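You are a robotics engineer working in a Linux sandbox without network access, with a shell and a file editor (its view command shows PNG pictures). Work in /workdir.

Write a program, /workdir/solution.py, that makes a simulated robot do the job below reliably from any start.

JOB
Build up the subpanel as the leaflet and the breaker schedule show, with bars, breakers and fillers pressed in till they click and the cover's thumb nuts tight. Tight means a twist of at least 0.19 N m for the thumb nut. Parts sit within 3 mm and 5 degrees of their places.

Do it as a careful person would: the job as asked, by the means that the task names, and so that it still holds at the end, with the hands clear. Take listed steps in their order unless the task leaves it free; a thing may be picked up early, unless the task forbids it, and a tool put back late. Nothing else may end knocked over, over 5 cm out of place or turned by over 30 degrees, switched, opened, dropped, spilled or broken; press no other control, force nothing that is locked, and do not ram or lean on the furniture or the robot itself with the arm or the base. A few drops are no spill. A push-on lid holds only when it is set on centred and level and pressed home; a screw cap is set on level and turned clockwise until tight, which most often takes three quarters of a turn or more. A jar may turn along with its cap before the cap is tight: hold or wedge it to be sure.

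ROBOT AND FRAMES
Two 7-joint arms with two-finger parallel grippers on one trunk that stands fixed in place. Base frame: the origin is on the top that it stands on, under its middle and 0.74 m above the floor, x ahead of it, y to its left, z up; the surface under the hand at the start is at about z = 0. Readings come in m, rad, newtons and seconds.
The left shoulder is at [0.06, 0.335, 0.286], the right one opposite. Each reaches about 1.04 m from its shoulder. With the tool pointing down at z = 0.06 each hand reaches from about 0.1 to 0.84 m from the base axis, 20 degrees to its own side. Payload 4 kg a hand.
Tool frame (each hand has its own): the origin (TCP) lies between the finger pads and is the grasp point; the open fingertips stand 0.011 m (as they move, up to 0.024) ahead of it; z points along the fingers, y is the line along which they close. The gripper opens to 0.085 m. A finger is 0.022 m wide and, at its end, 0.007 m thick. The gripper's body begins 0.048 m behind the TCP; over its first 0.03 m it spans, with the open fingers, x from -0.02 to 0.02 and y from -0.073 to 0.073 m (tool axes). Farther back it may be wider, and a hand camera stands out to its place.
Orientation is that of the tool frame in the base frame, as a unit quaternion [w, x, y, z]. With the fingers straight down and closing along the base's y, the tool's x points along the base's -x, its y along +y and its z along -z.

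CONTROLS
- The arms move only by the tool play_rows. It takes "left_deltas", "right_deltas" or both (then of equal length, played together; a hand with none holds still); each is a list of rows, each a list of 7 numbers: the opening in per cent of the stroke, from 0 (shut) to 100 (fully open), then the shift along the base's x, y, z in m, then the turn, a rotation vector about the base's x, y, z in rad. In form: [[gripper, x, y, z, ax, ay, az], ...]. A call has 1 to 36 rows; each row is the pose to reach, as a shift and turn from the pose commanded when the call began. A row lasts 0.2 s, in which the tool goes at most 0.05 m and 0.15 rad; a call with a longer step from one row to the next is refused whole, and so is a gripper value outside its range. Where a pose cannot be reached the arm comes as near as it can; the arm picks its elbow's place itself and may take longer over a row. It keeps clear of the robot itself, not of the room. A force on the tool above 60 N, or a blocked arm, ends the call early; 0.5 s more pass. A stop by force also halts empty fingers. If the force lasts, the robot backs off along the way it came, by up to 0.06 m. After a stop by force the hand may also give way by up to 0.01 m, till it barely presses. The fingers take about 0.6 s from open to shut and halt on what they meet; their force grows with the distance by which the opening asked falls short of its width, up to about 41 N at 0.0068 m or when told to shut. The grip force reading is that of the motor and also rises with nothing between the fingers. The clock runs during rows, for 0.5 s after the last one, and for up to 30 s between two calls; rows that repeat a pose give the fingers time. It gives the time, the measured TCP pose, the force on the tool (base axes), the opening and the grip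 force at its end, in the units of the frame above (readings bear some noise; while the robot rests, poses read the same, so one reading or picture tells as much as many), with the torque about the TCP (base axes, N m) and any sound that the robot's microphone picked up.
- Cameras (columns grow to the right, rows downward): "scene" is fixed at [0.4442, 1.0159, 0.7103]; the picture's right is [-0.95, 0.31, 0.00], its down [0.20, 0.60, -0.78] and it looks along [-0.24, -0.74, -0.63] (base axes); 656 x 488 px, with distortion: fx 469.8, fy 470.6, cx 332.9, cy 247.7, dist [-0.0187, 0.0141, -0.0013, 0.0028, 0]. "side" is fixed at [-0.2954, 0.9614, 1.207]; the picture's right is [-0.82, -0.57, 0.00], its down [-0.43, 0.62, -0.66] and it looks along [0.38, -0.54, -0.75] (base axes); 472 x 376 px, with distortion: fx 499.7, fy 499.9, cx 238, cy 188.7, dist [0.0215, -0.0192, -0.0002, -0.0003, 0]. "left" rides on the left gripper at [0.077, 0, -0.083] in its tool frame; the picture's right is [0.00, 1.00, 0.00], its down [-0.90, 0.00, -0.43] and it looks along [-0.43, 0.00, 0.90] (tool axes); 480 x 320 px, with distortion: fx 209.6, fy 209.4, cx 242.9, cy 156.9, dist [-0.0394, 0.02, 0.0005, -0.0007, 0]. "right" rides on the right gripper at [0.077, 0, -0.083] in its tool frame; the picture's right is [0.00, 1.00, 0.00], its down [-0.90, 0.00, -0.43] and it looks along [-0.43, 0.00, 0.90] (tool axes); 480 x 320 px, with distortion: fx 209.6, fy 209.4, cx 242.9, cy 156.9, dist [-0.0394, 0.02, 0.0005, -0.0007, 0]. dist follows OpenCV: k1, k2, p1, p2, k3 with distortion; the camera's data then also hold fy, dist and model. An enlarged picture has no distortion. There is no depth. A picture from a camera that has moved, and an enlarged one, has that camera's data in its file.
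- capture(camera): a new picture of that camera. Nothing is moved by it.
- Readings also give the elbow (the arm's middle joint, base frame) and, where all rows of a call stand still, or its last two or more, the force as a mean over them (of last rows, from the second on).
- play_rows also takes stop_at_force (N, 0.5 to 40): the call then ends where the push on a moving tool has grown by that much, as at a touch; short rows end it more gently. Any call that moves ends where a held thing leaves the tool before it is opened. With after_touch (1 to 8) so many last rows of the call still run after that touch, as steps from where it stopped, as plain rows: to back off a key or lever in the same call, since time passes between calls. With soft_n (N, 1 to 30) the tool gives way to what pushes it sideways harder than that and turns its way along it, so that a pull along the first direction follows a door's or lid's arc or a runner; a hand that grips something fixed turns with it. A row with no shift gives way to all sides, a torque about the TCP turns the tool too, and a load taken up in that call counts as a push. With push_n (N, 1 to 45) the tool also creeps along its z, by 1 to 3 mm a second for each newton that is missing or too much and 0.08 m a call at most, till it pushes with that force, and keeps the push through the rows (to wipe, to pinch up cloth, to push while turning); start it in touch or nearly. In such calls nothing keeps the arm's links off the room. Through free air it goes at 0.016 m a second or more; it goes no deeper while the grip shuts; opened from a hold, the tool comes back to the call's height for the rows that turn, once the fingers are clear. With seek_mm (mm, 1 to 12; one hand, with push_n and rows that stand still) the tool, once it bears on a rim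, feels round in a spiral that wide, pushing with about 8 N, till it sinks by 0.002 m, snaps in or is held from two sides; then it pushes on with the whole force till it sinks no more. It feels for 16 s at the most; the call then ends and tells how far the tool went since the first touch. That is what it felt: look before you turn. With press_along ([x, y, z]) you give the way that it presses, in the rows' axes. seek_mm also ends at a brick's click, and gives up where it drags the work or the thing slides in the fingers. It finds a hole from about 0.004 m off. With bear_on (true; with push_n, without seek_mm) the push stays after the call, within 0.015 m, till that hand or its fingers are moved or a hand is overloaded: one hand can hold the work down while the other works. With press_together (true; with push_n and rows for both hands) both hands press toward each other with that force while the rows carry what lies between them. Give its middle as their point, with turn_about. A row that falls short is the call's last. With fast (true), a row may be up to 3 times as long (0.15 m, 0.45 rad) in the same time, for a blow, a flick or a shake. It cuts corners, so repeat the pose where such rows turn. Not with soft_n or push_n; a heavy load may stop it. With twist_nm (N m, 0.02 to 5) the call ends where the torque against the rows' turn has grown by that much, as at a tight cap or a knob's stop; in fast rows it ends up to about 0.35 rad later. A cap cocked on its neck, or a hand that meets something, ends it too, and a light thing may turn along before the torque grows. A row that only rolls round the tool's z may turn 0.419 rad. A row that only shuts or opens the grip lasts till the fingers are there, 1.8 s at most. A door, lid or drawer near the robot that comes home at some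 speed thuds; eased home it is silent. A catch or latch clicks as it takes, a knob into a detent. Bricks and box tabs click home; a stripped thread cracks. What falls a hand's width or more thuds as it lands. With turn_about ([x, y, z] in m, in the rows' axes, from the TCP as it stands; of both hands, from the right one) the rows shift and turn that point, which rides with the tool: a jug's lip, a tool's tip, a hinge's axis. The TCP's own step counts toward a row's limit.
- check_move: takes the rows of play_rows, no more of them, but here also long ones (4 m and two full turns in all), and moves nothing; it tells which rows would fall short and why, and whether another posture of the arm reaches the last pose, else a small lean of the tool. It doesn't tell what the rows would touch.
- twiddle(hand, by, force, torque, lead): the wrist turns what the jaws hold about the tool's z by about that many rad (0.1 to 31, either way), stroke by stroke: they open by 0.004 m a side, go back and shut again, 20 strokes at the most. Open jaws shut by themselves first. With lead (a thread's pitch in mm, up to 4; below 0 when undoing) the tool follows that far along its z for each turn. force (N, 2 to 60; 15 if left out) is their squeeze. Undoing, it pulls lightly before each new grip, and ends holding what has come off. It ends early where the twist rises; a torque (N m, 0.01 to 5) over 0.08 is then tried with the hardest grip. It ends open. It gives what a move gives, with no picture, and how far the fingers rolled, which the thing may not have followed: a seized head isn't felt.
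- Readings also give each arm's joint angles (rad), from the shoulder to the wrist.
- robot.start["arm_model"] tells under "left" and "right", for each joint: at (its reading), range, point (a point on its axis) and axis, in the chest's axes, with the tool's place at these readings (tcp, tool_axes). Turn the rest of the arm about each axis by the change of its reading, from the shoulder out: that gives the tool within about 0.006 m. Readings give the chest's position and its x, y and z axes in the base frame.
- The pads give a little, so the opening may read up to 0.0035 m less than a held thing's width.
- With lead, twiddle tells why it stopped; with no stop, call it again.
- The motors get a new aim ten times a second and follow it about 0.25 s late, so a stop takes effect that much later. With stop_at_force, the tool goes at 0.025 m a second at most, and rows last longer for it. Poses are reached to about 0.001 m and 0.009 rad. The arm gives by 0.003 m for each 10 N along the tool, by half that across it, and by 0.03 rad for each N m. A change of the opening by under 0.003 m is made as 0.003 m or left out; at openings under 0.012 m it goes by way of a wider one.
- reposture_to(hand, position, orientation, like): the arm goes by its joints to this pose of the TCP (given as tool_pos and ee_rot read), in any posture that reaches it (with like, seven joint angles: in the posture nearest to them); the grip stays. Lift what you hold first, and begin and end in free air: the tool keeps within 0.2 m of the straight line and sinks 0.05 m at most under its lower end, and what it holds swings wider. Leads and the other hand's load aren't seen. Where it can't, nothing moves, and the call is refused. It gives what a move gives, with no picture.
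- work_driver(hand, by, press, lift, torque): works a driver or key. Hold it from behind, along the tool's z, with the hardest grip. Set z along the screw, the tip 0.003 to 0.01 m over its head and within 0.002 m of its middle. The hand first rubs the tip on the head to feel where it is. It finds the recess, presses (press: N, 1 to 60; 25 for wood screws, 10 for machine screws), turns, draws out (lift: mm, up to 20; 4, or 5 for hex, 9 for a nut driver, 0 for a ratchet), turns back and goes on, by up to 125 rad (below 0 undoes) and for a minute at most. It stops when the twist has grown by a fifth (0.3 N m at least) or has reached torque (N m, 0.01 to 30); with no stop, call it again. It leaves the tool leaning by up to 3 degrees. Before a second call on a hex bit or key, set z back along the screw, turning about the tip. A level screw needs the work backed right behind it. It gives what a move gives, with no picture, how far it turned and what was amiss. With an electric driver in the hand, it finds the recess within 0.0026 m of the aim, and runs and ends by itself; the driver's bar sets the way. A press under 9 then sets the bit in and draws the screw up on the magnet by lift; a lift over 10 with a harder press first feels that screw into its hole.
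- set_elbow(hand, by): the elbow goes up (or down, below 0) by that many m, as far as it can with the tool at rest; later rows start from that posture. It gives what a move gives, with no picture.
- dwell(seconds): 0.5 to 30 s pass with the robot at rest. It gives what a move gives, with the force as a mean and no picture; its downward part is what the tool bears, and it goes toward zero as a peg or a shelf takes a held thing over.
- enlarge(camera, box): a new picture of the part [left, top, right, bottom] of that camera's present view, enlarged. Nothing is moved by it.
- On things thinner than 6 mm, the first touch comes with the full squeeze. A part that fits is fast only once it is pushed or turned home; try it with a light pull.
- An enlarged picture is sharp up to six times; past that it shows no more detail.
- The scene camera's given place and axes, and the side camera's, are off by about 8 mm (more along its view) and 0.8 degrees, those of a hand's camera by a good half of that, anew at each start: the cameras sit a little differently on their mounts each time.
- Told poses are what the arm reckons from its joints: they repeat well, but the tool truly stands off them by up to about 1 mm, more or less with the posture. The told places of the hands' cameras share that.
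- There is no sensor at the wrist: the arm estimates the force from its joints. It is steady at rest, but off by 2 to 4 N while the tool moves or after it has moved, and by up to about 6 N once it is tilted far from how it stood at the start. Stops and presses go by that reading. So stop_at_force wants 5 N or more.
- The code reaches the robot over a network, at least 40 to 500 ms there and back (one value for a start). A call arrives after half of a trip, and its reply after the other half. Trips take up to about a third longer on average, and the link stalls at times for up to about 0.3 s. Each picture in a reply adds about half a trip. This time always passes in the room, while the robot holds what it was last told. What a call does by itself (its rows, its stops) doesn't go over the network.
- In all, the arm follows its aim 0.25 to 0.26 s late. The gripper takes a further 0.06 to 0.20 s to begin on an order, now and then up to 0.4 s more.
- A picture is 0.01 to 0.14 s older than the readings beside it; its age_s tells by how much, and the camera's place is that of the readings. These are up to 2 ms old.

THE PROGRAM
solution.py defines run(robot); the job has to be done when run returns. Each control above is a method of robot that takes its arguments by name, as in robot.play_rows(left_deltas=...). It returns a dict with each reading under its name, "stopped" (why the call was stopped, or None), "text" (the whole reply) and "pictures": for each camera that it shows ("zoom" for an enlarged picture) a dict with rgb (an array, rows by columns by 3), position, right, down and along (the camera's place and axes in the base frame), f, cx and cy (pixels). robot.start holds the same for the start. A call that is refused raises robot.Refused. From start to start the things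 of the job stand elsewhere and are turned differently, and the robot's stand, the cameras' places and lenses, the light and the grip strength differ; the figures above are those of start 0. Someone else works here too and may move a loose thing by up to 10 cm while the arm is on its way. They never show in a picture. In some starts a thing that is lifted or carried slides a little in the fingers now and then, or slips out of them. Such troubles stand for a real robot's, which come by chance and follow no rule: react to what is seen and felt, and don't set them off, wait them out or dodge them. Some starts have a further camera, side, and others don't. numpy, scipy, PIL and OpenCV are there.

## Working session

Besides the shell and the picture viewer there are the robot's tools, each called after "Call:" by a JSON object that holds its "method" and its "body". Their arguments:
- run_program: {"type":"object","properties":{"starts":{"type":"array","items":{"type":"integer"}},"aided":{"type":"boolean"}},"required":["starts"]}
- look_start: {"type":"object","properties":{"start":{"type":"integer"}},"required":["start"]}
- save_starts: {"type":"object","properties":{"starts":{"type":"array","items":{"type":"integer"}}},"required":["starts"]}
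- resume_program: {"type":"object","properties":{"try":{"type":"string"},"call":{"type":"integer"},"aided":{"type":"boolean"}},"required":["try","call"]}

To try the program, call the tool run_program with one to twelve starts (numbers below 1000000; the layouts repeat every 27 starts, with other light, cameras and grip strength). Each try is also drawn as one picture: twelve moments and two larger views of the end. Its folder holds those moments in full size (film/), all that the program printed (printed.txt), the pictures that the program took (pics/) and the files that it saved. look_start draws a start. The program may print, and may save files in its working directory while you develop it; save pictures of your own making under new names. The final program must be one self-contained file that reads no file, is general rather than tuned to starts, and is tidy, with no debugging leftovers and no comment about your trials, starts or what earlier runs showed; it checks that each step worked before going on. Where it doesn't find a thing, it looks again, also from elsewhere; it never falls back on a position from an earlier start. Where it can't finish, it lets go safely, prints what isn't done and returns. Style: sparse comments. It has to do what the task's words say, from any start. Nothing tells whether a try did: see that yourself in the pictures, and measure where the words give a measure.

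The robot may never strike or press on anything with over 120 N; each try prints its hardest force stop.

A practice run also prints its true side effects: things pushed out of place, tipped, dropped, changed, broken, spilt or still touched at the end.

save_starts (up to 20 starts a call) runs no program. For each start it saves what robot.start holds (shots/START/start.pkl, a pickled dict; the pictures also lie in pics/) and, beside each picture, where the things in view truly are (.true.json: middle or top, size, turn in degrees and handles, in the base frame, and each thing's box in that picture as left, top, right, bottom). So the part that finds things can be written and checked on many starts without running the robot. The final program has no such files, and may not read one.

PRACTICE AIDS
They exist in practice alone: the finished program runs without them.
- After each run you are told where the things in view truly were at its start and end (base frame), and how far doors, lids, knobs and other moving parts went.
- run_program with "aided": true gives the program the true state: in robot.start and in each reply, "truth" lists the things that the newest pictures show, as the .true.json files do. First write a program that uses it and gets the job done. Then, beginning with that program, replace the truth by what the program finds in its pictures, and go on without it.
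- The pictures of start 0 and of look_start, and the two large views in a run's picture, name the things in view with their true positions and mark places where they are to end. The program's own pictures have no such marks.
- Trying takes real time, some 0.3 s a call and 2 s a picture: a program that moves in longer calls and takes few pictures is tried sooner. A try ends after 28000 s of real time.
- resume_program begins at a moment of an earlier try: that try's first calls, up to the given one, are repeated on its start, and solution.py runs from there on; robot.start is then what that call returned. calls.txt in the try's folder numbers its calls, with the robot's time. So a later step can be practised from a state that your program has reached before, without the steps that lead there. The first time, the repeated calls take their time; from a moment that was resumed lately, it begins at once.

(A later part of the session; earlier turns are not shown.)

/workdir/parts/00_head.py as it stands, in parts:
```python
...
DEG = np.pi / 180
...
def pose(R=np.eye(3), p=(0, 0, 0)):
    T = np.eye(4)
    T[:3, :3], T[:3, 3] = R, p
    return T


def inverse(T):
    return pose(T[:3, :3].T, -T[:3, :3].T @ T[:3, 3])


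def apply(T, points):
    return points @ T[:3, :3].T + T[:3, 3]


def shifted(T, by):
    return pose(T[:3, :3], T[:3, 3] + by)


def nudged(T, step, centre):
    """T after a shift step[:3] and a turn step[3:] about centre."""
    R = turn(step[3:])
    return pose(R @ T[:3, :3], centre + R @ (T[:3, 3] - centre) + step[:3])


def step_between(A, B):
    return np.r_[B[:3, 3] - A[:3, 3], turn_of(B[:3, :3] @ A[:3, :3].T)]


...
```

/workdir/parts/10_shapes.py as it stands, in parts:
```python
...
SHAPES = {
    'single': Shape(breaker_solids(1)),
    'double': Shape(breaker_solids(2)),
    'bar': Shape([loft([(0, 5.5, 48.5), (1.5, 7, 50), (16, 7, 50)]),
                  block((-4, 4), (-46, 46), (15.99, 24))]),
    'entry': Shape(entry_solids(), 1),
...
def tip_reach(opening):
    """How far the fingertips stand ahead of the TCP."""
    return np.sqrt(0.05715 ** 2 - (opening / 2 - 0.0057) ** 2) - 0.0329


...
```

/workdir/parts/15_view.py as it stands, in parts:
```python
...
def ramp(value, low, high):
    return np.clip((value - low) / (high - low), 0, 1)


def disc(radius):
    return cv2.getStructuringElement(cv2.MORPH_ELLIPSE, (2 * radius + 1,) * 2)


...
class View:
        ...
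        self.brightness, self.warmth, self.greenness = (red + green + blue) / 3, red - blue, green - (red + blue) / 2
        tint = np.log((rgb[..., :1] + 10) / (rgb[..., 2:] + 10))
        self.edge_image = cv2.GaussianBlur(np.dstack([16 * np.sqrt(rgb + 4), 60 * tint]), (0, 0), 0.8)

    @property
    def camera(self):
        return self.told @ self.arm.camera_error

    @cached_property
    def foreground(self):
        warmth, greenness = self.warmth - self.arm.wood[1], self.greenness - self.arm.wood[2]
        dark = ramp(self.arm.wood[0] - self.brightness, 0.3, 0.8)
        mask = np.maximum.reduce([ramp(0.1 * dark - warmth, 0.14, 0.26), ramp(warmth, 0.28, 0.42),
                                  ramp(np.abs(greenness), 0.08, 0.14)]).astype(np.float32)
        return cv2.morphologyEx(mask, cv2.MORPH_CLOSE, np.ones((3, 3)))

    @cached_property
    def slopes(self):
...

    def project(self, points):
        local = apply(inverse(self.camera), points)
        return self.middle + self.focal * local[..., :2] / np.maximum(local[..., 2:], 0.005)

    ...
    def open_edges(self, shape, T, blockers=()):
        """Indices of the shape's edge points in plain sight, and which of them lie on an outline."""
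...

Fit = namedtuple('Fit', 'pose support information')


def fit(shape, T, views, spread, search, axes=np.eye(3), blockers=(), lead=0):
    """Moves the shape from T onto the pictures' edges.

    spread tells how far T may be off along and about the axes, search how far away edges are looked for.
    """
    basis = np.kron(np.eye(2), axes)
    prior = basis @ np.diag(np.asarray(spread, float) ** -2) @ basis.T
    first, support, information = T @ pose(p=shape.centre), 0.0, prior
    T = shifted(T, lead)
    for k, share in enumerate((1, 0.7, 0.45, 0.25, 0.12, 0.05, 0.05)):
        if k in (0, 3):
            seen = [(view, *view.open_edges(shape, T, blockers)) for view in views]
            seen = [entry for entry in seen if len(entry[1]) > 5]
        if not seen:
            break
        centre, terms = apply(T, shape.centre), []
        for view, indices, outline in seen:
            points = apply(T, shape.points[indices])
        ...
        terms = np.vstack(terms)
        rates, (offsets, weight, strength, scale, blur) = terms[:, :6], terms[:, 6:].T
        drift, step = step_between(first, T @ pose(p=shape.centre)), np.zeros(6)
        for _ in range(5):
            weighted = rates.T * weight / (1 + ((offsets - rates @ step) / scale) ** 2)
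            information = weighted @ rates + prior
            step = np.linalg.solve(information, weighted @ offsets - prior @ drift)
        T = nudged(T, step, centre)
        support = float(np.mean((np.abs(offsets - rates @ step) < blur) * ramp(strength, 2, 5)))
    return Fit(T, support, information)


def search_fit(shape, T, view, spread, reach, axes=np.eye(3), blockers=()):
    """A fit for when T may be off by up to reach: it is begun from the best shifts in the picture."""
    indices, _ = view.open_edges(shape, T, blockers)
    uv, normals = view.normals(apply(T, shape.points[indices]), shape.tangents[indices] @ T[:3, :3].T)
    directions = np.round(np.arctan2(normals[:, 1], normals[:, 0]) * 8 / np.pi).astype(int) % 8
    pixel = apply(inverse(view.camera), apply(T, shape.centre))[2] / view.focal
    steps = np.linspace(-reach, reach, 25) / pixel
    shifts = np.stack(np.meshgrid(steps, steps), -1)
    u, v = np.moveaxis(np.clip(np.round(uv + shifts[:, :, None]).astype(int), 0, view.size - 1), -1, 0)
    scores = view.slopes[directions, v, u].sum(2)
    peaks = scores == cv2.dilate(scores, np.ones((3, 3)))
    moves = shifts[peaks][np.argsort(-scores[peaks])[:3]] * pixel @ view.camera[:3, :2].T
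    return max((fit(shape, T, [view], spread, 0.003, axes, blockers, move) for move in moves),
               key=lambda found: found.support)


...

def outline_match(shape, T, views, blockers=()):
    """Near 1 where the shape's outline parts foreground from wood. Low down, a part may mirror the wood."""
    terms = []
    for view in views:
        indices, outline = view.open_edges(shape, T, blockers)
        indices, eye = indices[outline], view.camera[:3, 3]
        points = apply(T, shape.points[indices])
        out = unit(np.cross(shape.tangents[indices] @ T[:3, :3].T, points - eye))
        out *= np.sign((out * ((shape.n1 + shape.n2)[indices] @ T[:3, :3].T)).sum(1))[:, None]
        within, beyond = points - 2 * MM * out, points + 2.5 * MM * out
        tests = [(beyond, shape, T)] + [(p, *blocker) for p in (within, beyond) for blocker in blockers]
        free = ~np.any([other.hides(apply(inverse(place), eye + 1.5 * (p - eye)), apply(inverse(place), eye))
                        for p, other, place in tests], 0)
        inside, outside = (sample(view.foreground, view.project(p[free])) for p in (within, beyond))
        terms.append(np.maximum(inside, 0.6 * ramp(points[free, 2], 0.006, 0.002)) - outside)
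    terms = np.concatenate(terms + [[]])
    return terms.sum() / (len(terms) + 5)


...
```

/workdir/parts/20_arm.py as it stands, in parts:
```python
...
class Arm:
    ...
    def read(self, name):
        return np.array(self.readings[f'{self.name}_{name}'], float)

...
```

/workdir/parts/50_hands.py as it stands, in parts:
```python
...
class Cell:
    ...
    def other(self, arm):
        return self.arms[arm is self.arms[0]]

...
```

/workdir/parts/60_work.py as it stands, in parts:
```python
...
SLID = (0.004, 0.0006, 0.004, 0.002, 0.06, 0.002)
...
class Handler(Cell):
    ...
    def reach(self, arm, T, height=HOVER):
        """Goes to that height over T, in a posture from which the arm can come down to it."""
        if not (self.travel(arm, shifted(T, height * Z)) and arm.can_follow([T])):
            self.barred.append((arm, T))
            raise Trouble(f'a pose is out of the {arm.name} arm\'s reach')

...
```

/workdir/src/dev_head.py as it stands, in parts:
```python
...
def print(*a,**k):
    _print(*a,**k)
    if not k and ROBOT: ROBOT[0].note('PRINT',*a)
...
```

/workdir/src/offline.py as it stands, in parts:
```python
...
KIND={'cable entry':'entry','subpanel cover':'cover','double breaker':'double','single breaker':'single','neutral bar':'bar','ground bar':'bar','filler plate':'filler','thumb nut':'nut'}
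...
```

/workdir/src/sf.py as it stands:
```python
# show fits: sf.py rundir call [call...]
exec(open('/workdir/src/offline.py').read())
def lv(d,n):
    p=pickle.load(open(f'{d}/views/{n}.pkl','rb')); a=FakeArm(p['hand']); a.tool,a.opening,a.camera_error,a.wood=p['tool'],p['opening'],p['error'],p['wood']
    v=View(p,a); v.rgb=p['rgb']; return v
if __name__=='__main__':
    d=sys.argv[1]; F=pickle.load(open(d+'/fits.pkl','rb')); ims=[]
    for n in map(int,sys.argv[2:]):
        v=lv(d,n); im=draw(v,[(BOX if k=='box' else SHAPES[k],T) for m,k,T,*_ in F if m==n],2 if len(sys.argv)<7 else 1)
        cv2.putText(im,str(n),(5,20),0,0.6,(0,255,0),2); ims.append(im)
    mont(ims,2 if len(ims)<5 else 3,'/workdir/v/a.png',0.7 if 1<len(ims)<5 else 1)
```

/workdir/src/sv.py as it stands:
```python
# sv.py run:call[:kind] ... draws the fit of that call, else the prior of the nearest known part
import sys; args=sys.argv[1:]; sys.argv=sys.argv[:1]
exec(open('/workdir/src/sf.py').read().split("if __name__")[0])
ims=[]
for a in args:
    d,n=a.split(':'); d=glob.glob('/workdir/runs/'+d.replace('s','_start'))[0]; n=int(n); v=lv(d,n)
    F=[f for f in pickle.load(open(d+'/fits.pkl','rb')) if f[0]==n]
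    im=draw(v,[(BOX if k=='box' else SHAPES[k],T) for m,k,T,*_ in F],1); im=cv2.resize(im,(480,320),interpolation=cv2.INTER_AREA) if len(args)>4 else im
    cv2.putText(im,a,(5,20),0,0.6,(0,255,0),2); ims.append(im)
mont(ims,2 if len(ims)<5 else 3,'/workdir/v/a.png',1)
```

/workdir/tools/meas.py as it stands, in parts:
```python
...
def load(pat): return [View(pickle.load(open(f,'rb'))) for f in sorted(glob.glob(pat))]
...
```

```bash
cd /workdir && for d in runs/019_* runs/020_*; do grep -B7 "slipped" $d/trace.txt | grep -v "^    \(sight\|choose\|load\|box\)" | cut -c1-260 | sed "s/^/${d##*start} /" | grep -v "chec\|enla"; done | cut -c1-250
```

```text
12 78 182s play r pick<bring<install p[ 164.2 -143.4  110. ] F[ 0. -0.  0.] w22.9 
12 79 186s play r feel<pick<bring p[ 164.4 -143.7   39.7] F[ 0.  0. -1.] w22.9 
12 80 187s play r set_grip<close<pick p[ 164.3 -143.9   39.7] F[ 0.  0. -0.] w13.3 
12 81 188s play r rise<pick<bring p[ 164.7 -144.1  140.2] F[1. 1. 0.] w13.3 
12 82 194s play r travel<reach<lower p[ 416.4 -266.7  137.8] F[ 1. -1.  1.] w0.0 {'stopped': 'stopped in row 22 (right hand): the held thing left the tool; the commanded pose is now the measured one', 'stopped in row 22 (right hand)': 'the held thing
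12     lower the cable entry slipped out of the fingers 
12     PRINT Trouble with the cable entry: the cable entry slipped out of the fingers
6 122 260s play l pick<bring<install p[ 111.9 -122.9  107.6] F[0. 2. 2.] w22.0 
6 123 264s play l feel<pick<bring p[ 111.6 -122.8   37. ] F[-1.  3.  2.] w22.0 
6 124 265s play l set_grip<close<pick p[ 111.6 -122.7   37.1] F[-1.  2.  3.] w13.2 
6 125 266s play l rise<pick<bring p[ 111.5 -122.9  137.5] F[-0.  1. -0.] w13.2 
6 126 269s play l travel<reach<set_down p[ 139.2 -122.8  137.3] F[-0.  2.  1.] w0.0 {'stopped': 'stopped in row 10 (left hand): the held thing left the tool; the commanded pose is now the measured one', 'stopped in row 10 (left hand)': 'the held thin
6     PRINT Trouble with the cable entry: the cable entry slipped out of the fingers
6 --
6 407 772s play r pick<bring<install p[ 580.6 -796.6   90.2] F[0. 2. 1.] w85.2 
6 408 776s play r feel<pick<bring p[ 579.8 -795.2   19.2] F[ 1. -1.  2.] w85.2 
6 409 778s play r set_grip<close<pick p[ 580.4 -795.5   20.5] F[ 1. -0.  4.] w76.0 
6 410 780s play r rise<pick<bring p[ 580.5 -795.7  109.6] F[-0.  0. -0.] w0.0 {'stopped': 'stopped in row 5 (right hand): the held thing left the tool; the commanded pose is now the measured one', 'stopped in row 5 (right hand)': 'the held thing left
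6     PRINT Trouble with the 20 A breaker: the 20 A breaker slipped out of the fingers
6 --
6 466 869s play r pick<bring<install p[ 353.1 -965.5  102.7] F[-1. -0. -0.] w85.2 
6 467 872s play r feel<pick<bring p[ 351.6 -965.3   33. ] F[0. 0. 1.] w85.2 
6 468 874s play r set_grip<close<pick p[ 351.7 -965.4   33.3] F[-0.  0.  2.] w76.0 
6 469 876s play r rise<pick<bring p[ 352.2 -965.6  132.5] F[ 0.  1. -1.] w19.2 {'stopped': 'stopped in row 5 (right hand): the held thing left the tool; the commanded pose is now the measured one', 'stopped in row 5 (right hand)': 'the held thing lef
6     PRINT Trouble with the 30 A breaker: the 30 A breaker slipped out of the fingers
14 288 582s play r feel<pick<bring p[ 217.7 -169.4   20.6] F[-1.  2. -2.] w85.1 
14 289 584s play r set_grip<close<pick p[ 217.7 -169.4   20.9] F[-1.  1. -1.] w75.9 
14 290 585s play r rise<pick<bring p[ 217.3 -169.6  120.4] F[-0. -0. -2.] w75.9 
14 291 591s play r travel<reach<set_down p[108.1 188.1 133.9] F[ 0.  1. -1.] w75.9 
14 292 592s play r travel<reach<set_down p[108.  187.6 240.4] F[-0.  0. -2.] w75.9 
14 293 596s repo r reposture<travel<reach p[107.6 187.6 240.6] F[-0.  1. -2.] w75.9 
14 294 598s play r travel<reach<set_down p[107.7 187.8 133. ] F[-1.  1.  0.] w0.0 {'stopped': 'stopped in row 3 (right hand): the held thing left the tool; the commanded pose is now the measured one', 'heard': 'thud', 'stopped in row 3 (right hand)':
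14     PRINT Trouble with the 20 A breaker: the 20 A breaker slipped out of the fingers
14 --
14 363 731s play l pick<bring<install p[ 269.1 -142.9  137.9] F[-1. -1. -0.] w49.2 
14 364 734s play l feel<pick<bring p[ 269.7 -143.4   67.8] F[-3. -0. -2.] w49.2 
14 365 736s play l set_grip<close<pick p[ 269.2 -143.6   68.2] F[-2. -0.  1.] w39.9 
14 366 737s play l rise<pick<bring p[ 268.9 -143.1  153.9] F[-1. -2.  0.] w0.0 {'stopped': 'stopped in row 5 (left hand): the held thing left the tool; the commanded pose is now the measured one', 'stopped in row 5 (left hand)': 'the held thing left 
14     PRINT Trouble with the 10 A breaker: the 10 A breaker slipped out of the fingers
14 --
14 590 1195s play r pick<bring<install p[ 242.1 -288.9   90.4] F[-1. -1.  0.] w85.1 
14 591 1198s play r feel<pick<bring p[ 243.  -287.3   20.4] F[-1. -0.  1.] w85.1 
14 592 1200s play r set_grip<close<pick p[ 243.2 -287.2   20.4] F[-0. -1.  1.] w75.9 
14 593 1202s play r rise<pick<bring p[ 242.7 -288.1  120.9] F[-2.  1. -2.] w75.9 
14 594 1204s play r travel<reach<set_down p[ 309.  -253.9  123.5] F[ 0.  1. -1.] w17.2 {'stopped': 'stopped in row 5 (right hand): the held thing left the tool; the commanded pose is now the measured one', 'stopped in row 5 (right hand)': 'the held t
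14     PRINT Trouble with the 20 A breaker: the 20 A breaker slipped out of the fingers
15 115 238s play r pick<bring<install p[246.4 -72.2 111.6] F[-0.  2.  0.] w22.4 
15 116 241s play r feel<pick<bring p[248.2 -71.8  40.6] F[-1.  1.  2.] w22.4 
15 117 243s play r set_grip<close<pick p[247.9 -72.3  41.5] F[0. 1. 2.] w13.3 
15 118 244s play r rise<pick<bring p[248.  -71.8 106.4] F[-1.  3.  1.] w0.0 {'stopped': 'stopped in row 4 (right hand): the held thing left the tool; the commanded pose is now the measured one', 'stopped in row 4 (right hand)': 'the held thing left t
15     PRINT Trouble with the cable entry: the cable entry slipped out of the fingers
15 --
15 343 640s play r pick<bring<install p[ 297.8 -596.1   91.8] F[ 0.  3. -0.] w85.3 
15 344 644s play r feel<pick<bring p[ 298.7 -594.8   21.6] F[ 0.  3. -0.] w85.3 
15 345 646s play r set_grip<close<pick p[ 298.7 -595.    21.9] F[-0.  3. -0.] w76.2 
15 346 647s play r rise<pick<bring p[ 299.5 -595.1  121.9] F[-0.  2. -2.] w76.2 
15 347 649s play r travel<reach<set_down p[ 306.  -679.8  126.1] F[-0.  2.  1.] w13.9 {'stopped': 'stopped in row 6 (right hand): the held thing left the tool; the commanded pose is now the measured one', 'stopped in row 6 (right hand)': 'the held th
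15     PRINT Trouble with the 10 A breaker: the 10 A breaker slipped out of the fingers
15 --
15 394 737s play r pick<bring<install p[ 110.1 -579.7   90.7] F[-2.  3.  0.] w85.3 
15 395 741s play r feel<pick<bring p[ 109.6 -580.8   20.9] F[-2.  4.  2.] w85.3 
15 396 743s play r set_grip<close<pick p[ 110.1 -580.8   21.3] F[-1.  3.  1.] w76.2 
15 397 744s play r rise<pick<bring p[ 110.1 -581.3  120.8] F[-0.  4. -1.] w76.2 
15 398 748s play r travel<reach<set_down p[ 272.5 -557.7  120.9] F[ 0.  2. -1.] w0.0 {'stopped': 'stopped in row 15 (right hand): the held thing left the tool; the commanded pose is now the measured one', 'heard': 'thud', 'stopped in row 15 (right ha
15     PRINT Trouble with the 20 A breaker: the 20 A breaker slipped out of the fingers
20 329 645s play r pick<bring<install p[ 322.7 -532.1   96.2] F[ 1. -1. -0.] w49.3 
20 330 649s play r feel<pick<bring p[ 322.7 -532.7   27.2] F[ 1. -1.  1.] w49.3 
20 331 651s play r set_grip<close<pick p[ 322.9 -533.6   27.6] F[ 0.  0. -0.] w39.9 
20 332 652s play r rise<pick<bring p[ 322.7 -533.4  121.6] F[-0. -1. -0.] w0.0 {'stopped': 'stopped in row 4 (right hand): the held thing left the tool; the commanded pose is now the measured one', 'stopped in row 4 (right hand)': 'the held thing lef
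20     PRINT Trouble with the 10 A breaker: the 10 A breaker slipped out of the fingers
```

```bash
cd /workdir && cat > src/loads.py <<'EOF'
import sys; _a=sys.argv; sys.argv=sys.argv[:1]
exec(open('/workdir/src/sf.py').read().split("if __name__")[0]); sys.argv=_a
import re
def true_of(tr,kind,T):
    tr=tr['things'] if isinstance(tr,dict) else tr or []
    c=apply(T,SHAPES[kind].centre); return min((t for t in tr if KIND.get(t['name'])==kind),key=lambda t:np.linalg.norm(c-t['centre']),default=None)
def cases(word,dirs):
    for d in dirs:
        L=open(d+'/trace.txt').read().split('\n'); ns={int(l.split()[0]) for l in L if 'enla' in l and word in l}
        if not glob.glob(d+'/fits.pkl'): continue
        for n,kind,T,prior,tr in pickle.load(open(d+'/fits.pkl','rb')):
            if n in ns and prior is not None: yield d,n,kind,T,prior,(true_of(tr,kind,prior) if kind!='box' else None)
DIRS=sorted(glob.glob('/workdir/runs/019*')+glob.glob('/workdir/runs/02*'))
if __name__=='__main__':
    E=[]
    for d,n,kind,T,P,t in cases('look_at_load',DIRS):
        if t is None: continue
        e=(t['centre']-apply(P,SHAPES[kind].centre))*1000; tilt=np.degrees(np.arccos(P[2,2]))
        if np.linalg.norm(e)>50: continue
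        tool=pickle.load(open(f'{d}/views/{n}.pkl','rb'))['tool']; E.append(e@tool[:3,:3])
        if np.linalg.norm(e)>4.5 or abs(t['tilt']-tilt)>3.5: print(d[-11:],n,kind,'world',e.round(0),'tool',(e@tool[:3,:3]).round(0),'tilt',t['tilt'],round(tilt),'lean',round(np.degrees(np.arccos(-tool[2,2]))))
    print(len(E),np.median(E,0),np.std(E,0))
EOF
python3 src/loads.py
```

```text
019_start12 99 entry world [-1.  1. -5.] tool [-1.  1.  5.] tilt 1 0 lean 0
019_start12 117 filler world [ 0. -1. -1.] tool [ 1. -1.  1.] tilt 5 0 lean 45
020_start15 529 single world [ 5.  7. -3.] tool [3. 0. 9.] tilt 28 0 lean 55
020_start16 145 bar world [0. 5. 1.] tool [-5. -0.  2.] tilt 89 90 lean 35
020_start16 235 bar world [-1.  1. -2.] tool [1. 1. 2.] tilt 4 0 lean 10
020_start20 477 single world [-3. -5. -3.] tool [2. 0. 7.] tilt 1 0 lean 45
020_start21 692 filler world [-0. 11.  5.] tool [11. -0. -5.] tilt 3 0 lean 2
020_start21 700 filler world [ 1. 11.  5.] tool [11.  1. -5.] tilt 4 0 lean 3
020_start21 711 filler world [-11.   0.   6.] tool [11.  0. -5.] tilt 6 0 lean 3
228 [-0.03 -0.04  0.09] [1.62 0.49 1.33]
```

```bash
cd /workdir && python3 src/sv.py 020s16:253 020s21:685 020s15:529 020s20:477 && grep -n "load moved" runs/0{19,20}*/trace.txt | awk '{for(i=1;i<=NF;i++) if($i=="support" && $(i+1)<0.6) print}' | cut -c1-150
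```

```text
runs/019_start12/trace.txt:171:    load moved [-0.3 -0.7 -0.2  0.   0.1  0. ] support 0.58 true-est [-0.4 -0.2 -0.8] z0.107 tilt 89 yaw -3.0
runs/019_start2/trace.txt:229:    load moved [ 0.1 -1.6 -0.   0.   0.  -0. ] support 0.20 true-est [-3.4  0.7 -1.5] z0.105 tilt 88 yaw 77.0
runs/019_start6/trace.txt:193:    load moved [-0.9 -0.7 -0.9 -0.   0.   0.1] support 0.51 true-est [-1.1  0.2 -1.5] z0.142 tilt 46 yaw 75.0
runs/019_start6/trace.txt:362:    load moved [ 0.1 -1.1  0.1  0.   0.1 -0.1] support 0.58 true-est [ 1.1 -0.5 -0.2] z0.112 tilt 90 yaw -94.0
runs/019_start6/trace.txt:736:    load moved [-2.6 -0.6 -3.5  0.  -4.5 -0. ] support 0.39 true-est [ 7.7  3.6 -0.8] z0.114 tilt 90 yaw 178.0
runs/020_start14/trace.txt:885:    load moved [-3.1 -0.2  0.1 -0.  -3.2  0. ] support 0.49 true-est [0.  1.1 0.6] z0.112 tilt 0 yaw 90.0
runs/020_start15/trace.txt:239:    load moved [ 0.5  0.4  0.2 -0.  -0.  -0.1] support 0.58 true-est [-0.7  0.6 -0.2] z0.143 tilt 45 yaw 89.0
runs/020_start15/trace.txt:670:    load moved [-3.9  0.   1.5 -0.   1.5  0. ] support 0.32 true-est [5.6 9.2 1. ] z0.132 tilt 28 yaw -123.0
runs/020_start17/trace.txt:163:    load moved [ 0.4  0.6 -0.2 -0.  -0.1  0.1] support 0.57 true-est [-0.8 -0.1 -0.3] z0.142 tilt 46 yaw -60.0
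runs/020_start17/trace.txt:558:    load moved [-0.1 -0.4 -0.6  0.  -0.1 -0. ] support 0.59 true-est [-0.9  0.5  1. ] z0.137 tilt 0 yaw -90.0
runs/020_start17/trace.txt:625:    load moved [-0.2  0.5  0.2 -0.  -0.1  0. ] support 0.59 true-est [-0.7  0.1  0.3] z0.136 tilt 0 yaw -90.0
runs/020_start17/trace.txt:659:    load moved [-0.7 -0.4 -0.9  0.  -0.1  0.1] support 0.55 true-est [0.3 0.1 0. ] z0.122 tilt 0 yaw 90.0
runs/020_start17/trace.txt:702:    load moved [-0.3 -0.2 -0.4 -0.   0.   0. ] support 0.58 true-est [-0.2 -1.3 -0.1] z0.115 tilt 1 yaw 90.0
runs/020_start17/trace.txt:729:    load moved [-1.1  0.9 -0.3  0.  -0.   0. ] support 0.47 true-est [-0.6 -0.   0.1] z0.114 tilt 1 yaw 90.0
runs/020_start17/trace.txt:740:    load moved [ 0.   0.1 -0.1 -0.  -0.   0. ] support 0.42 true-est [-0.7  0.3 -0.3] z0.113 tilt 1 yaw 90.0
runs/020_start21/trace.txt:460:    load moved [ 0.2 -0.1  1.  -0.   0.2  0. ] support 0.51 true-est [-1.3 -0.5  0.2] z0.112 tilt 90 yaw 52.0
runs/020_start21/trace.txt:873:    load moved [-0.3  0.1 -0.1  0.  -0.   0. ] support 0.56 true-est [-0.3 11.4  5. ] z0.118 tilt 3 yaw 90.0
runs/020_start21/trace.txt:884:    load moved [-0.   0.1  0.1  0.  -0.  -0. ] support 0.53 true-est [ 0.5 10.7  5.2] z0.118 tilt 4 yaw 90.0
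```

View /workdir/v/a.png

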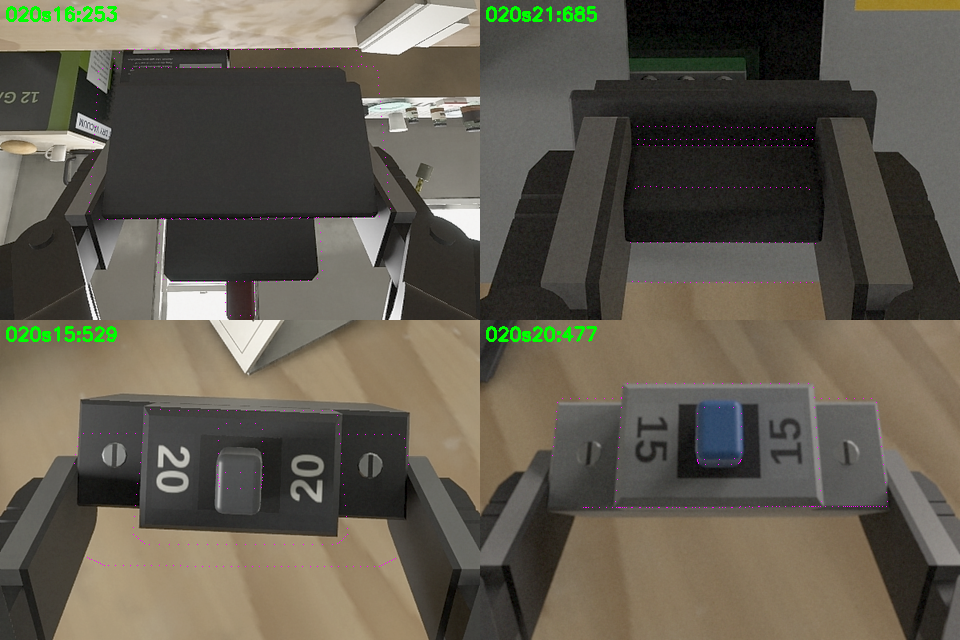

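```bash
cd /workdir && python3 - <<'EOF'
import re
s=open('parts/15_view.py').read()
old=s[s.index("    @cached_property\n    def slopes"):s.index("    def project(self")]
new='''    def slopes(self, radius):
        """How well an edge across each of eight directions is borne out within radius of each pixel."""
        du, dv = (cv2.Sobel(self.edge_image, -1, *order) / 8 for order in ((1, 0), (0, 1)))
        maps = [ramp(np.linalg.norm(du * np.cos(a) + dv * np.sin(a), axis=2), 2, 12)
                for a in np.arange(8, dtype=np.float32) * np.pi / 8]
        return np.array([cv2.GaussianBlur(cv2.dilate(image, disc(int(radius))), (0, 0), 1 + 0.4 * radius)
                         for image in maps])

'''
s=s.replace(old,new)
s=s.replace("Fit = namedtuple('Fit', 'pose support information')","# support is the share of the shape's edges that the pictures bear out; evidence grows with their length.\nFit = namedtuple('Fit', 'pose support evidence information')")
s=s.replace("def fit(shape, T, views, spread, search, axes=np.eye(3), blockers=(), lead=0):","def fit(shape, T, views, spread, search, axes=np.eye(3), blockers=()):")
s=s.replace("""    first, support, information = T @ pose(p=shape.centre), 0.0, prior
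    T = shifted(T, lead)
""","""    first, matches, information = T @ pose(p=shape.centre), np.zeros(1), prior
""")
s=s.replace("""        support = float(np.mean((np.abs(offsets - rates @ step) < blur) * ramp(strength, 2, 5)))
    return Fit(T, support, information)
""","""        matches = (np.abs(offsets - rates @ step) < blur) * ramp(strength, 2, 5)
    return Fit(T, matches.mean(), (matches - 0.3).sum(), information)
""")
old=s[s.index("def search_fit"):s.index("def outline_match")]
new='''def spread_over(axes, step, *spans):
    """Shifts on a grid along the axes (rows), within the (least, most) spans."""
    return np.array(list(itertools.product(*(np.arange(low, high + step / 2, step) for low, high in spans)))) @ axes


def search_fit(shape, poses, shifts, view, spread, axes=np.eye(3), blockers=()):
    """The best of the fits begun where one of the poses, with one of the shifts, matches the picture best."""
    step = np.linalg.norm(shifts[1] - shifts[0])
    slopes = view.slopes(0.4 * step * view.focal / np.linalg.norm(apply(poses[0], shape.centre) - view.camera[:3, 3]))
    scores = []
    for T in poses:
        indices, _ = view.open_edges(shape, T, blockers)
        share = len(indices) // 200 + 1
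        points = apply(T, shape.points[indices[::share]])
        _, normals = view.normals(points, shape.tangents[indices[::share]] @ T[:3, :3].T)
        directions = np.round(np.arctan2(normals[:, 1], normals[:, 0]) * 8 / np.pi).astype(int) % 8
        u, v = np.clip(np.round(view.project(points + shifts[:, None])).astype(int), 0, view.size - 1).T
        scores.append(share * (slopes[directions[:, None], v, u] - 0.2).sum(0))
    starts = []
    for k, m in zip(*np.unravel_index(np.argsort(-np.array(scores), None)[:300], np.shape(scores))):
        T = shifted(poses[k], shifts[m])
        if len(starts) < 4 and all(np.abs(apply(T - other, shape.corners)).max() > 2.5 * step for other in starts):
            starts.append(T)
    return max((fit(shape, T, [view], spread, 0.002, axes, blockers) for T in starts), key=lambda found: found.evidence)


def find_near(shape, T, view, spread, reach, blockers=()):
    """A fit for when T may be off by up to reach."""
    shifts = spread_over(view.camera[:3, :2].T, reach / 12, (-reach, reach), (-reach, reach))
    return search_fit(shape, [T], shifts, view, spread, blockers=blockers)


def likelier(expected, other):
    return other if other.evidence > 1.3 * max(expected.evidence, 10) else expected


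'''
s=s.replace(old,new)
open('parts/15_view.py','w').write(s)
EOF
cat > src/t9.py <<'EOF'
exec(open('/workdir/src/loads.py').read().split("if __name__=='__main__':\n    E")[0])
GRIPPED=(0.001,0.0006,0.001,0.002,0.01,0.002); SLID=(0.002,0.0006,0.002,0.004,0.05,0.01)
def load_fit(shape,T,v):
    R=v.tool[:3,:3]; near=fit(shape,T,[v],GRIPPED,0.003,R)
    if near.support>0.85: return near,near,near
    tip=apply(v.tool,(tip_reach(v.opening)-0.004)*Z)
    poses=[nudged(shifted(T,d*R[:,2]),np.r_[0,0,0,a*DEG*R[:,1]],tip) for d in (0,0.004,0.008,0.012) for a in range(-32,33,4)]
    wide=search_fit(shape,poses,spread_over(R.T[::2],0.001,(-0.003,0.003),(-0.002,0.002)),v,SLID,R)
    return likelier(near,wide),near,wide
rng=np.random.default_rng(0); E=[]; t0=time.time()
for d,n,kind,T,P,t in cases('look_at_load',DIRS):
    if t is None or np.linalg.norm(t['centre']-apply(P,SHAPES[kind].centre))>0.05 or (d[-2:]=='21' and n>690): continue
    v=lv(d,n); sh=SHAPES[kind]
    if len(sys.argv)>1: P=shifted(P,-rng.uniform(0.003,0.009)*v.tool[:3,2])
    f,a,b=load_fit(sh,P,v); e=(t['centre']-apply(f.pose,sh.centre))*1000; dt=t['tilt']-np.degrees(np.arccos(min(1,f.pose[2,2]))); E.append(e)
    if np.linalg.norm(e)>3.5 or abs(dt)>3 or (f is not a and len(sys.argv)<2): print(d[-10:],n,kind,e.round(0),round(dt),'near %.2f %.0f wide %.2f %.0f'%(a.support,a.evidence,b.support,b.evidence),f is a,(step_between(inverse(v.tool)@P,inverse(v.tool)@b.pose)*np.repeat([1000,57.3],3)).round(0))
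print(len(E),np.std(E,0),time.time()-t0)
EOF
python3 src/t9.py & python3 src/t9.py x > /tmp/b.txt; wait; echo; cat /tmp/b.txt
```

```text
19_start12 99 entry [-1. -0.  1.] 0 near 0.62 87 wide 0.85 148 False [-1. -0.  6.  0.  1. -0.]
19_start12 117 filler [-5. -4.  2.] -3 near 0.60 98 wide 0.81 159 False [-1. -0.  5.  0.  8. -0.]
19_start12 144 bar [-0. -1. -1.] -1 near 0.59 51 wide 0.77 82 False [-0. -1. -1. -0.  0.  1.]
019_start2 192 bar [ -4.   0. -17.] -3 near 0.27 -5 wide 0.42 15 False [ 10.  -1. -11.   0.  33.  -1.]
019_start2 218 bar [ 1. -1.  5.] -3 near 0.84 52 wide 0.86 75 False [-1. -1.  5. -0.  2.  0.]
019_start2 588 cover [ 0. -1.  0.] 0 near 0.65 160 wide 0.80 229 False [ 1. -1.  1.  0.  0.  1.]
019_start2 604 filler [-0. -1.  0.] -4 near 0.68 89 wide 0.79 116 False [ 0. -0. -1. -0. -4.  0.]
019_start2 622 filler [-0. -1.  1.] -4 near 0.61 82 wide 0.89 153 False [-0. -0.  1. -0.  4.  0.]
019_start2 640 nut [-0. -0.  1.] -3 near 0.67 33 wide 0.84 48 False [ 0. -0.  2.  0.  3. -0.]
019_start6 165 bar [-1. -1. -2.] 1 near 0.56 68 wide 0.74 99 False [-0. -1. -2. -0.  1.  1.]
019_start6 176 bar [1. 1. 6.] -11 near 0.73 41 wide 0.72 55 False [ 4.  1.  5.  0. 11. -1.]
019_start6 233 bar [ 1. -1.  1.] -2 near 0.71 41 wide 0.97 66 False [ 2.  0.  1.  0.  2. -1.]
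019_start6 281 double [ 0. -0.  1.] -3 near 0.46 41 wide 0.61 78 False [ 2. -1.  2. -0.  3.  0.]
019_start6 299 single [ 1. -0. -0.] 0 near 0.53 62 wide 0.78 128 False [ 0. -1.  0.  0.  0. -1.]
019_start6 525 double [ 1. -1.  0.] 0 near 0.65 74 wide 0.87 121 False [ 1.  0. -0. -0.  0.  1.]
019_start6 581 single [ 1. -0. -0.] 1 near 0.34 10 wide 0.73 91 False [ 2. -1.  1.  0.  0. -2.]
20_start14 146 bar [2. 6. 5.] 1 near 0.60 67 wide 0.84 118 False [-3.  0.  8.  0.  1. -0.]
20_start14 157 bar [0. 2. 1.] -1 near 0.59 34 wide 0.88 68 False [-1.  2.  0.  0.  1. -1.]
20_start14 194 double [-1.  0.  0.] 0 near 0.60 83 wide 0.70 109 False [-0.  1. -0. -0.  1. -0.]
20_start14 314 single [-6.  1.  3.] -8 near 0.56 57 wide 0.69 83 False [ 9.  1. -9. -0. 10.  0.]
20_start14 701 filler [-0. -3. -2.] -27 near 0.58 54 wide 0.69 84 False [ -3.  -0.  -4.   0. -27.   0.]
20_start15 199 bar [-1.  0. -1.] 0 near 0.59 77 wide 0.81 115 False [ 1.  1. -1.  0.  0. -1.]
20_start15 210 bar [1. 0. 2.] -2 near 0.70 44 wide 0.95 72 False [-1.  0.  3.  0.  2. -0.]
20_start15 511 single [0. 0. 1.] 0 near 0.57 46 wide 0.75 80 False [-1.  1.  4.  0. -0. -0.]
20_start15 529 single [1. 0. 0.] 0 near 0.18 -22 wide 0.74 90 False [15. -1. 20. -1. 29.  2.]
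20_start16 145 bar [1. 1. 1.] -1 near 0.63 57 wide 0.83 92 False [-4.  1.  2.  0. -0.  1.]
20_start16 171 bar [-1.  1.  1.] -1 near 0.57 35 wide 0.88 75 False [-1. -1.  2. -0.  4. -0.]
20_start16 235 bar [ 0. -0.  2.] 0 near 0.59 37 wide 0.79 62 False [ 2.  1.  4.  0.  4. -0.]
20_start17 277 single [-0. -1. -1.] 0 near 0.72 101 wide 0.94 154 False [ 1. -0.  0.  0.  0. -0.]
20_start17 521 cover [ 1. -0. -0.] 0 near 0.59 134 wide 0.81 241 False [-1. -1. -1.  0. -0.  1.]
20_start17 573 filler [0. 2. 6.] -36 near 0.47 44 wide 0.65 97 False [ -9.  -0.   5.   0. -37.   0.]
20_start17 581 filler [-0.  3.  3.] -8 near 0.51 53 wide 0.66 85 False [-0. -0.  3. -0.  9.  0.]
20_start19 152 bar [-2. -1. -1.] 1 near 0.69 65 wide 0.74 94 False [-0. -0. -1.  0.  1. -0.]
20_start20 108 entry [-2. -0. -3.] 1 near 0.61 95 wide 0.47 49 True [-10.  -1.  12.  -0. -22.  -0.]
20_start20 320 single [-2. -1.  2.] 0 near 0.52 48 wide 0.62 70 False [-2. -0.  1. -0.  1. -0.]
20_start20 405 single [ 0. -1.  2.] -2 near 0.68 32 wide 0.77 56 False [-2.  0.  5. -0.  2.  0.]
20_start20 440 double [-2. -1.  1.] -1 near 0.54 63 wide 0.76 118 False [-2. -0.  4. -0.  1.  0.]
20_start21 203 bar [ 1.  0. -1.] 0 near 0.76 53 wide 0.91 70 False [ 1. -0. -1. -0.  0. -0.]
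20_start21 321 single [ 1. -1.  1.] 0 near 0.65 72 wide 0.81 105 False [ 1.  1.  1.  0.  0. -1.]
20_start21 561 single [ 1. -0.  1.] 0 near 0.52 44 wide 0.77 96 False [ 1.  1.  1.  0. -0. -0.]
20_start21 597 single [ 0. -1.  2.] 3 near 0.63 63 wide 0.90 111 False [-1. -0.  4. -0.  3.  0.]
20_start21 685 filler [ 1. -1.  5.] -25 near 0.54 58 wide 0.62 83 False [ -4.  -0.   3.  -0. -26.  -0.]
225 [0.98 0.88 1.6 ] 71.27581548690796

19_start12 117 filler [-5. -4.  3.] 2 near 0.29 -3 wide 0.69 125 False [-3. -0. 11. -0. -3. -0.]
019_start2 192 bar [ -4.   0. -16.] -3 near 0.21 -13 wide 0.41 14 False [10. -1. -3.  0. 33. -1.]
019_start2 218 bar [ 0. -1.  4.] -3 near 0.73 44 wide 0.76 63 False [ 0. -1.  7. -0.  3.  0.]
019_start2 353 single [-2. -1.  2.] -8 near 0.21 -17 wide 0.74 106 False [ 1. -0.  3.  0.  8. -0.]
019_start2 604 filler [-0. -1. -0.] -4 near 0.25 -12 wide 0.79 116 False [ 0. -0.  6. -0. -4.  0.]
019_start2 622 filler [-0. -1.  1.] -4 near 0.60 78 wide 0.89 153 False [-0. -0.  5. -0.  4.  0.]
019_start2 640 nut [-0. -0.  0.] -4 near 0.22 -6 wide 0.83 47 False [ 0. -0.  8.  0.  4. -0.]
019_start6 109 entry [ 1.  2. -3.] -2 near 0.48 41 wide 0.73 100 False [ 2.  1.  5.  0. -2. -0.]
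019_start6 146 entry [ 1.  1. -7.] 0 near 0.55 65 wide 0.56 69 True [-1.  1. -0. -0. -8. -0.]
20_start14 113 bar [-2. -2. -2.] 1 near 0.78 105 wide 0.87 122 True [-5.  1. 11. -0. -1. -0.]
20_start14 124 bar [-6.  1. 17.] -30 near 0.32 2 wide 0.61 34 False [12.  1. 25. -0. 31.  1.]
20_start14 146 bar [-3. -2. -3.] 1 near 0.66 79 wide 0.74 96 True [ 2.  0.  3.  0.  1. -0.]
20_start14 314 single [-6.  1.  3.] -9 near 0.27 -6 wide 0.69 83 False [ 9.  1.  0. -0. 11.  0.]
20_start14 612 single [-2. -0.  1.] -7 near 0.24 -12 wide 0.62 97 False [ 3.  1.  8. -0.  7.  0.]
20_start14 679 filler [-0. -6. -3.] -25 near 0.38 20 wide 0.71 103 False [  0.   0.   4.  -0. -26.   0.]
20_start14 701 filler [-0. -4. -3.] -27 near 0.34 9 wide 0.69 84 False [ -3.  -0.   4.   0. -27.   0.]
20_start15 132 entry [ 0. -1. -9.] -18 near 0.62 85 wide 0.73 116 False [ -7.  -1.  -1.  -0. -18.  -0.]
20_start15 210 bar [ 1. -0.  4.] -3 near 0.50 23 wide 0.93 68 False [-1.  0.  9.  0.  4. -0.]
20_start15 243 double [ 0. -2.  2.] -4 near 0.42 30 wide 0.45 40 False [ 6. -0.  8.  0.  5. -0.]
20_start15 415 single [ 1. -1.  4.] -1 near 0.30 0 wide 0.85 58 False [-1.  1.  9.  0.  0. -0.]
20_start15 511 single [ 0.  2. -8.] -1 near 0.50 42 wide 0.57 54 True [ 2.  1.  4.  0.  3. -0.]
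20_start16 94 entry [1. 0. 6.] -19 near 0.64 61 wide 0.79 208 False [ 8.  1.  7.  0. 19. -0.]
20_start16 127 entry [ 2.  3. -5.] -7 near 0.55 66 wide 0.64 100 False [-1.  1.  2. -0. -8.  0.]
20_start16 190 bar [1. 1. 5.] -5 near 0.66 41 wide 0.90 73 False [ 2.  1.  9.  0.  5. -0.]
20_start16 235 bar [-1. -1.  5.] -1 near 0.37 9 wide 0.82 65 False [ 2.  2. 13.  0.  5. -0.]
20_start17 81 entry [-3.  1. -1.] -25 near 0.47 31 wide 0.88 122 False [ 7.  0. -2. -0. 27.  0.]
20_start17 359 single [3. 0. 6.] -10 near 0.29 -2 wide 0.77 135 False [-2.  0. 10. -0. 10.  0.]
20_start17 538 filler [-4. -7. 12.] -28 near 0.53 47 wide 0.62 62 False [16.  0.  4.  0. 28. -0.]
20_start17 554 filler [ 0. -2.  5.] -23 near 0.57 65 wide 0.63 88 False [ -5.   0.   9.   0. -24.   0.]
20_start17 573 filler [0. 2. 5.] -36 near 0.49 45 wide 0.65 97 False [ -9.  -0.  10.   0. -37.   0.]
20_start17 581 filler [-0.  3.  3.] -8 near 0.33 6 wide 0.68 89 False [ 0. -0.  9. -0.  9.  0.]
20_start18 133 entry [-1. -1. -8.] 0 near 0.65 92 wide 0.54 74 True [-0. -1. -0. -0. -6.  0.]
20_start19 112 entry [ 0.  1. -5.] -8 near 0.59 75 wide 0.60 99 False [-3. -0. -1.  0. -9. -0.]
20_start19 163 bar [-1.  1. -3.] 0 near 0.69 50 wide 0.83 59 True [-0.  1. 10.  0.  2.  0.]
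20_start20 108 entry [-2. -1. -9.] 1 near 0.50 59 wide 0.55 72 True [-12.  -1.  10.  -0. -25.   0.]
20_start20 198 bar [ 2. -0.  7.] -1 near 0.23 -7 wide 0.70 49 False [-1. -1. 16. -0.  4. -0.]
20_start21 97 entry [1. 2. 7.] -29 near 0.62 91 wide 0.73 183 False [10.  1.  4.  0. 30. -0.]
20_start21 112 entry [ 0. -0. -4.] 0 near 0.62 91 wide 0.69 108 True [-1. -0.  6. -0. -2. -0.]
20_start21 236 bar [1. 0. 1.] -7 near 0.46 29 wide 0.78 100 False [-1.  0.  9. -0.  7.  0.]
20_start21 561 single [-0. -0.  2.] -9 near 0.26 -8 wide 0.64 89 False [ 4.  0.  3.  0.  9. -0.]
20_start21 664 filler [ 1. -0.  6.] -12 near 0.60 42 wide 0.77 88 False [ 3.  1.  9.  0. 12. -0.]
20_start21 685 filler [ 1. -1.  5.] -25 near 0.48 41 wide 0.63 86 False [ -4.  -0.  11.  -0. -26.  -0.]
225 [1.16 1.05 2.75] 85.40962862968445
```

```bash
cd /workdir && python3 src/sv.py 019s2:192 019s6:600 020s20:108 020s17:573; sed -n '225,245p' runs/019_start2/trace.txt | cut -c1-170;  sed -n '733,738p' runs/019_start6/trace.txt | cut -c1-170
```

```text
189 390s repo l reposture<travel<reach p[ 208.8 -168.7  240.3] F[-1. -1. -2.] w24.4 
190 392s play l travel<reach<set_down p[ 209.4 -167.1  126.5] F[-0. -1. -2.] w24.4 
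191 0s chec l can_follow<reach<set_down 
192 0s enla l close_up<look_at_load<set_down 
    load moved [ 0.1 -1.6 -0.   0.   0.  -0. ] support 0.20 true-est [-3.4  0.7 -1.5] z0.105 tilt 88 yaw 77.0
193 393s play l set_down<bring<install p[ 208.6 -166.5   97.5] F[-1.  0. -0.] w24.4 
194 396s play l feel<set_down<bring p[ 209.1 -167.2   30.4] F[-0. -0. -0.] w24.4 
195 397s play l feel<set_down<bring p[ 209.5 -166.9   29.6] F[ 0. -0.  5.] w24.4 
196 399s play l set_grip<let_go<set_down p[ 209.6 -166.9   29.7] F[-0. -1. -0.] w30.0 
197 400s play l rise<set_down<bring p[ 209.1 -165.6  126.8] F[ 0. -0. -2.] w30.0 
    choose ('ground bar', array([ 0.17, -0.17,  0.01]), 'pass', 'left')
198 407s play l travel<reach<pick p[ 196.5 -168.6  126.2] F[-1.  0. -1.] w32.8 
199 0s chec l can_follow<reach<pick 
200 0s enla l close_up<sight<pick 
    sight ground bar [-4.2 -1.1  0.1 -0.   0.   2.8] score 1.66 true-est [ 1.6  2.1 -0.1] z0.007 tilt 90 yaw -87.0
201 409s play l pick<bring<install p[ 191.4 -167.8   96.6] F[ 1.  1. -1.] w32.8 
202 412s play l feel<pick<bring p[ 193.1 -167.8   27.5] F[-1.  1.  0.] w32.8 
203 413s play l set_grip<close<pick p[ 193.3 -167.6   27.2] F[-1.  1.  0.] w23.9 
204 415s play l rise<pick<bring p[ 192.6 -168.   127.3] F[-1.  1. -2.] w23.9 
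205 418s play l travel<reach<hand_over p[385.1  15.  157.3] F[ 0. -1. -2.] w23.9 
206 0s chec l can_follow<reach<hand_over 
579 1086s play r travel<reach<set_down p[ 349.2 -704.   134.9] F[ 0.  0. -2.] w45.2 
580 0s chec r can_follow<reach<set_down 
581 0s enla r close_up<look_at_load<set_down 
    load moved [-2.6 -0.6 -3.5  0.  -4.5 -0. ] support 0.39 true-est [ 7.7  3.6 -0.8] z0.114 tilt 90 yaw 178.0
582 1087s play r set_down<bring<install p[ 350.8 -703.6   98.9] F[ 1.  1. -1.] w45.2 
583 1091s play r feel<set_down<bring p[ 351.1 -703.3   33.6] F[ 1.  1. -0.] w45.2 Traceback (most recent call last):
  File "/workdir/src/sv.py", line 6, in <module>
    d,n=a.split(':'); d=glob.glob('/workdir/runs/'+d.replace('s','_start'))[0]; n=int(n); v=lv(d,n)
                                                                                            ~~^^^^^
  File "<string>", line 4, in lv
FileNotFoundError: [Errno 2] No such file or directory: '/workdir/runs/019_start6/views/600.pkl'
```

```bash
cd /workdir && python3 src/sv.py 019s2:192 019s6:581 020s20:108 020s17:573
```

```text
(no output)
```

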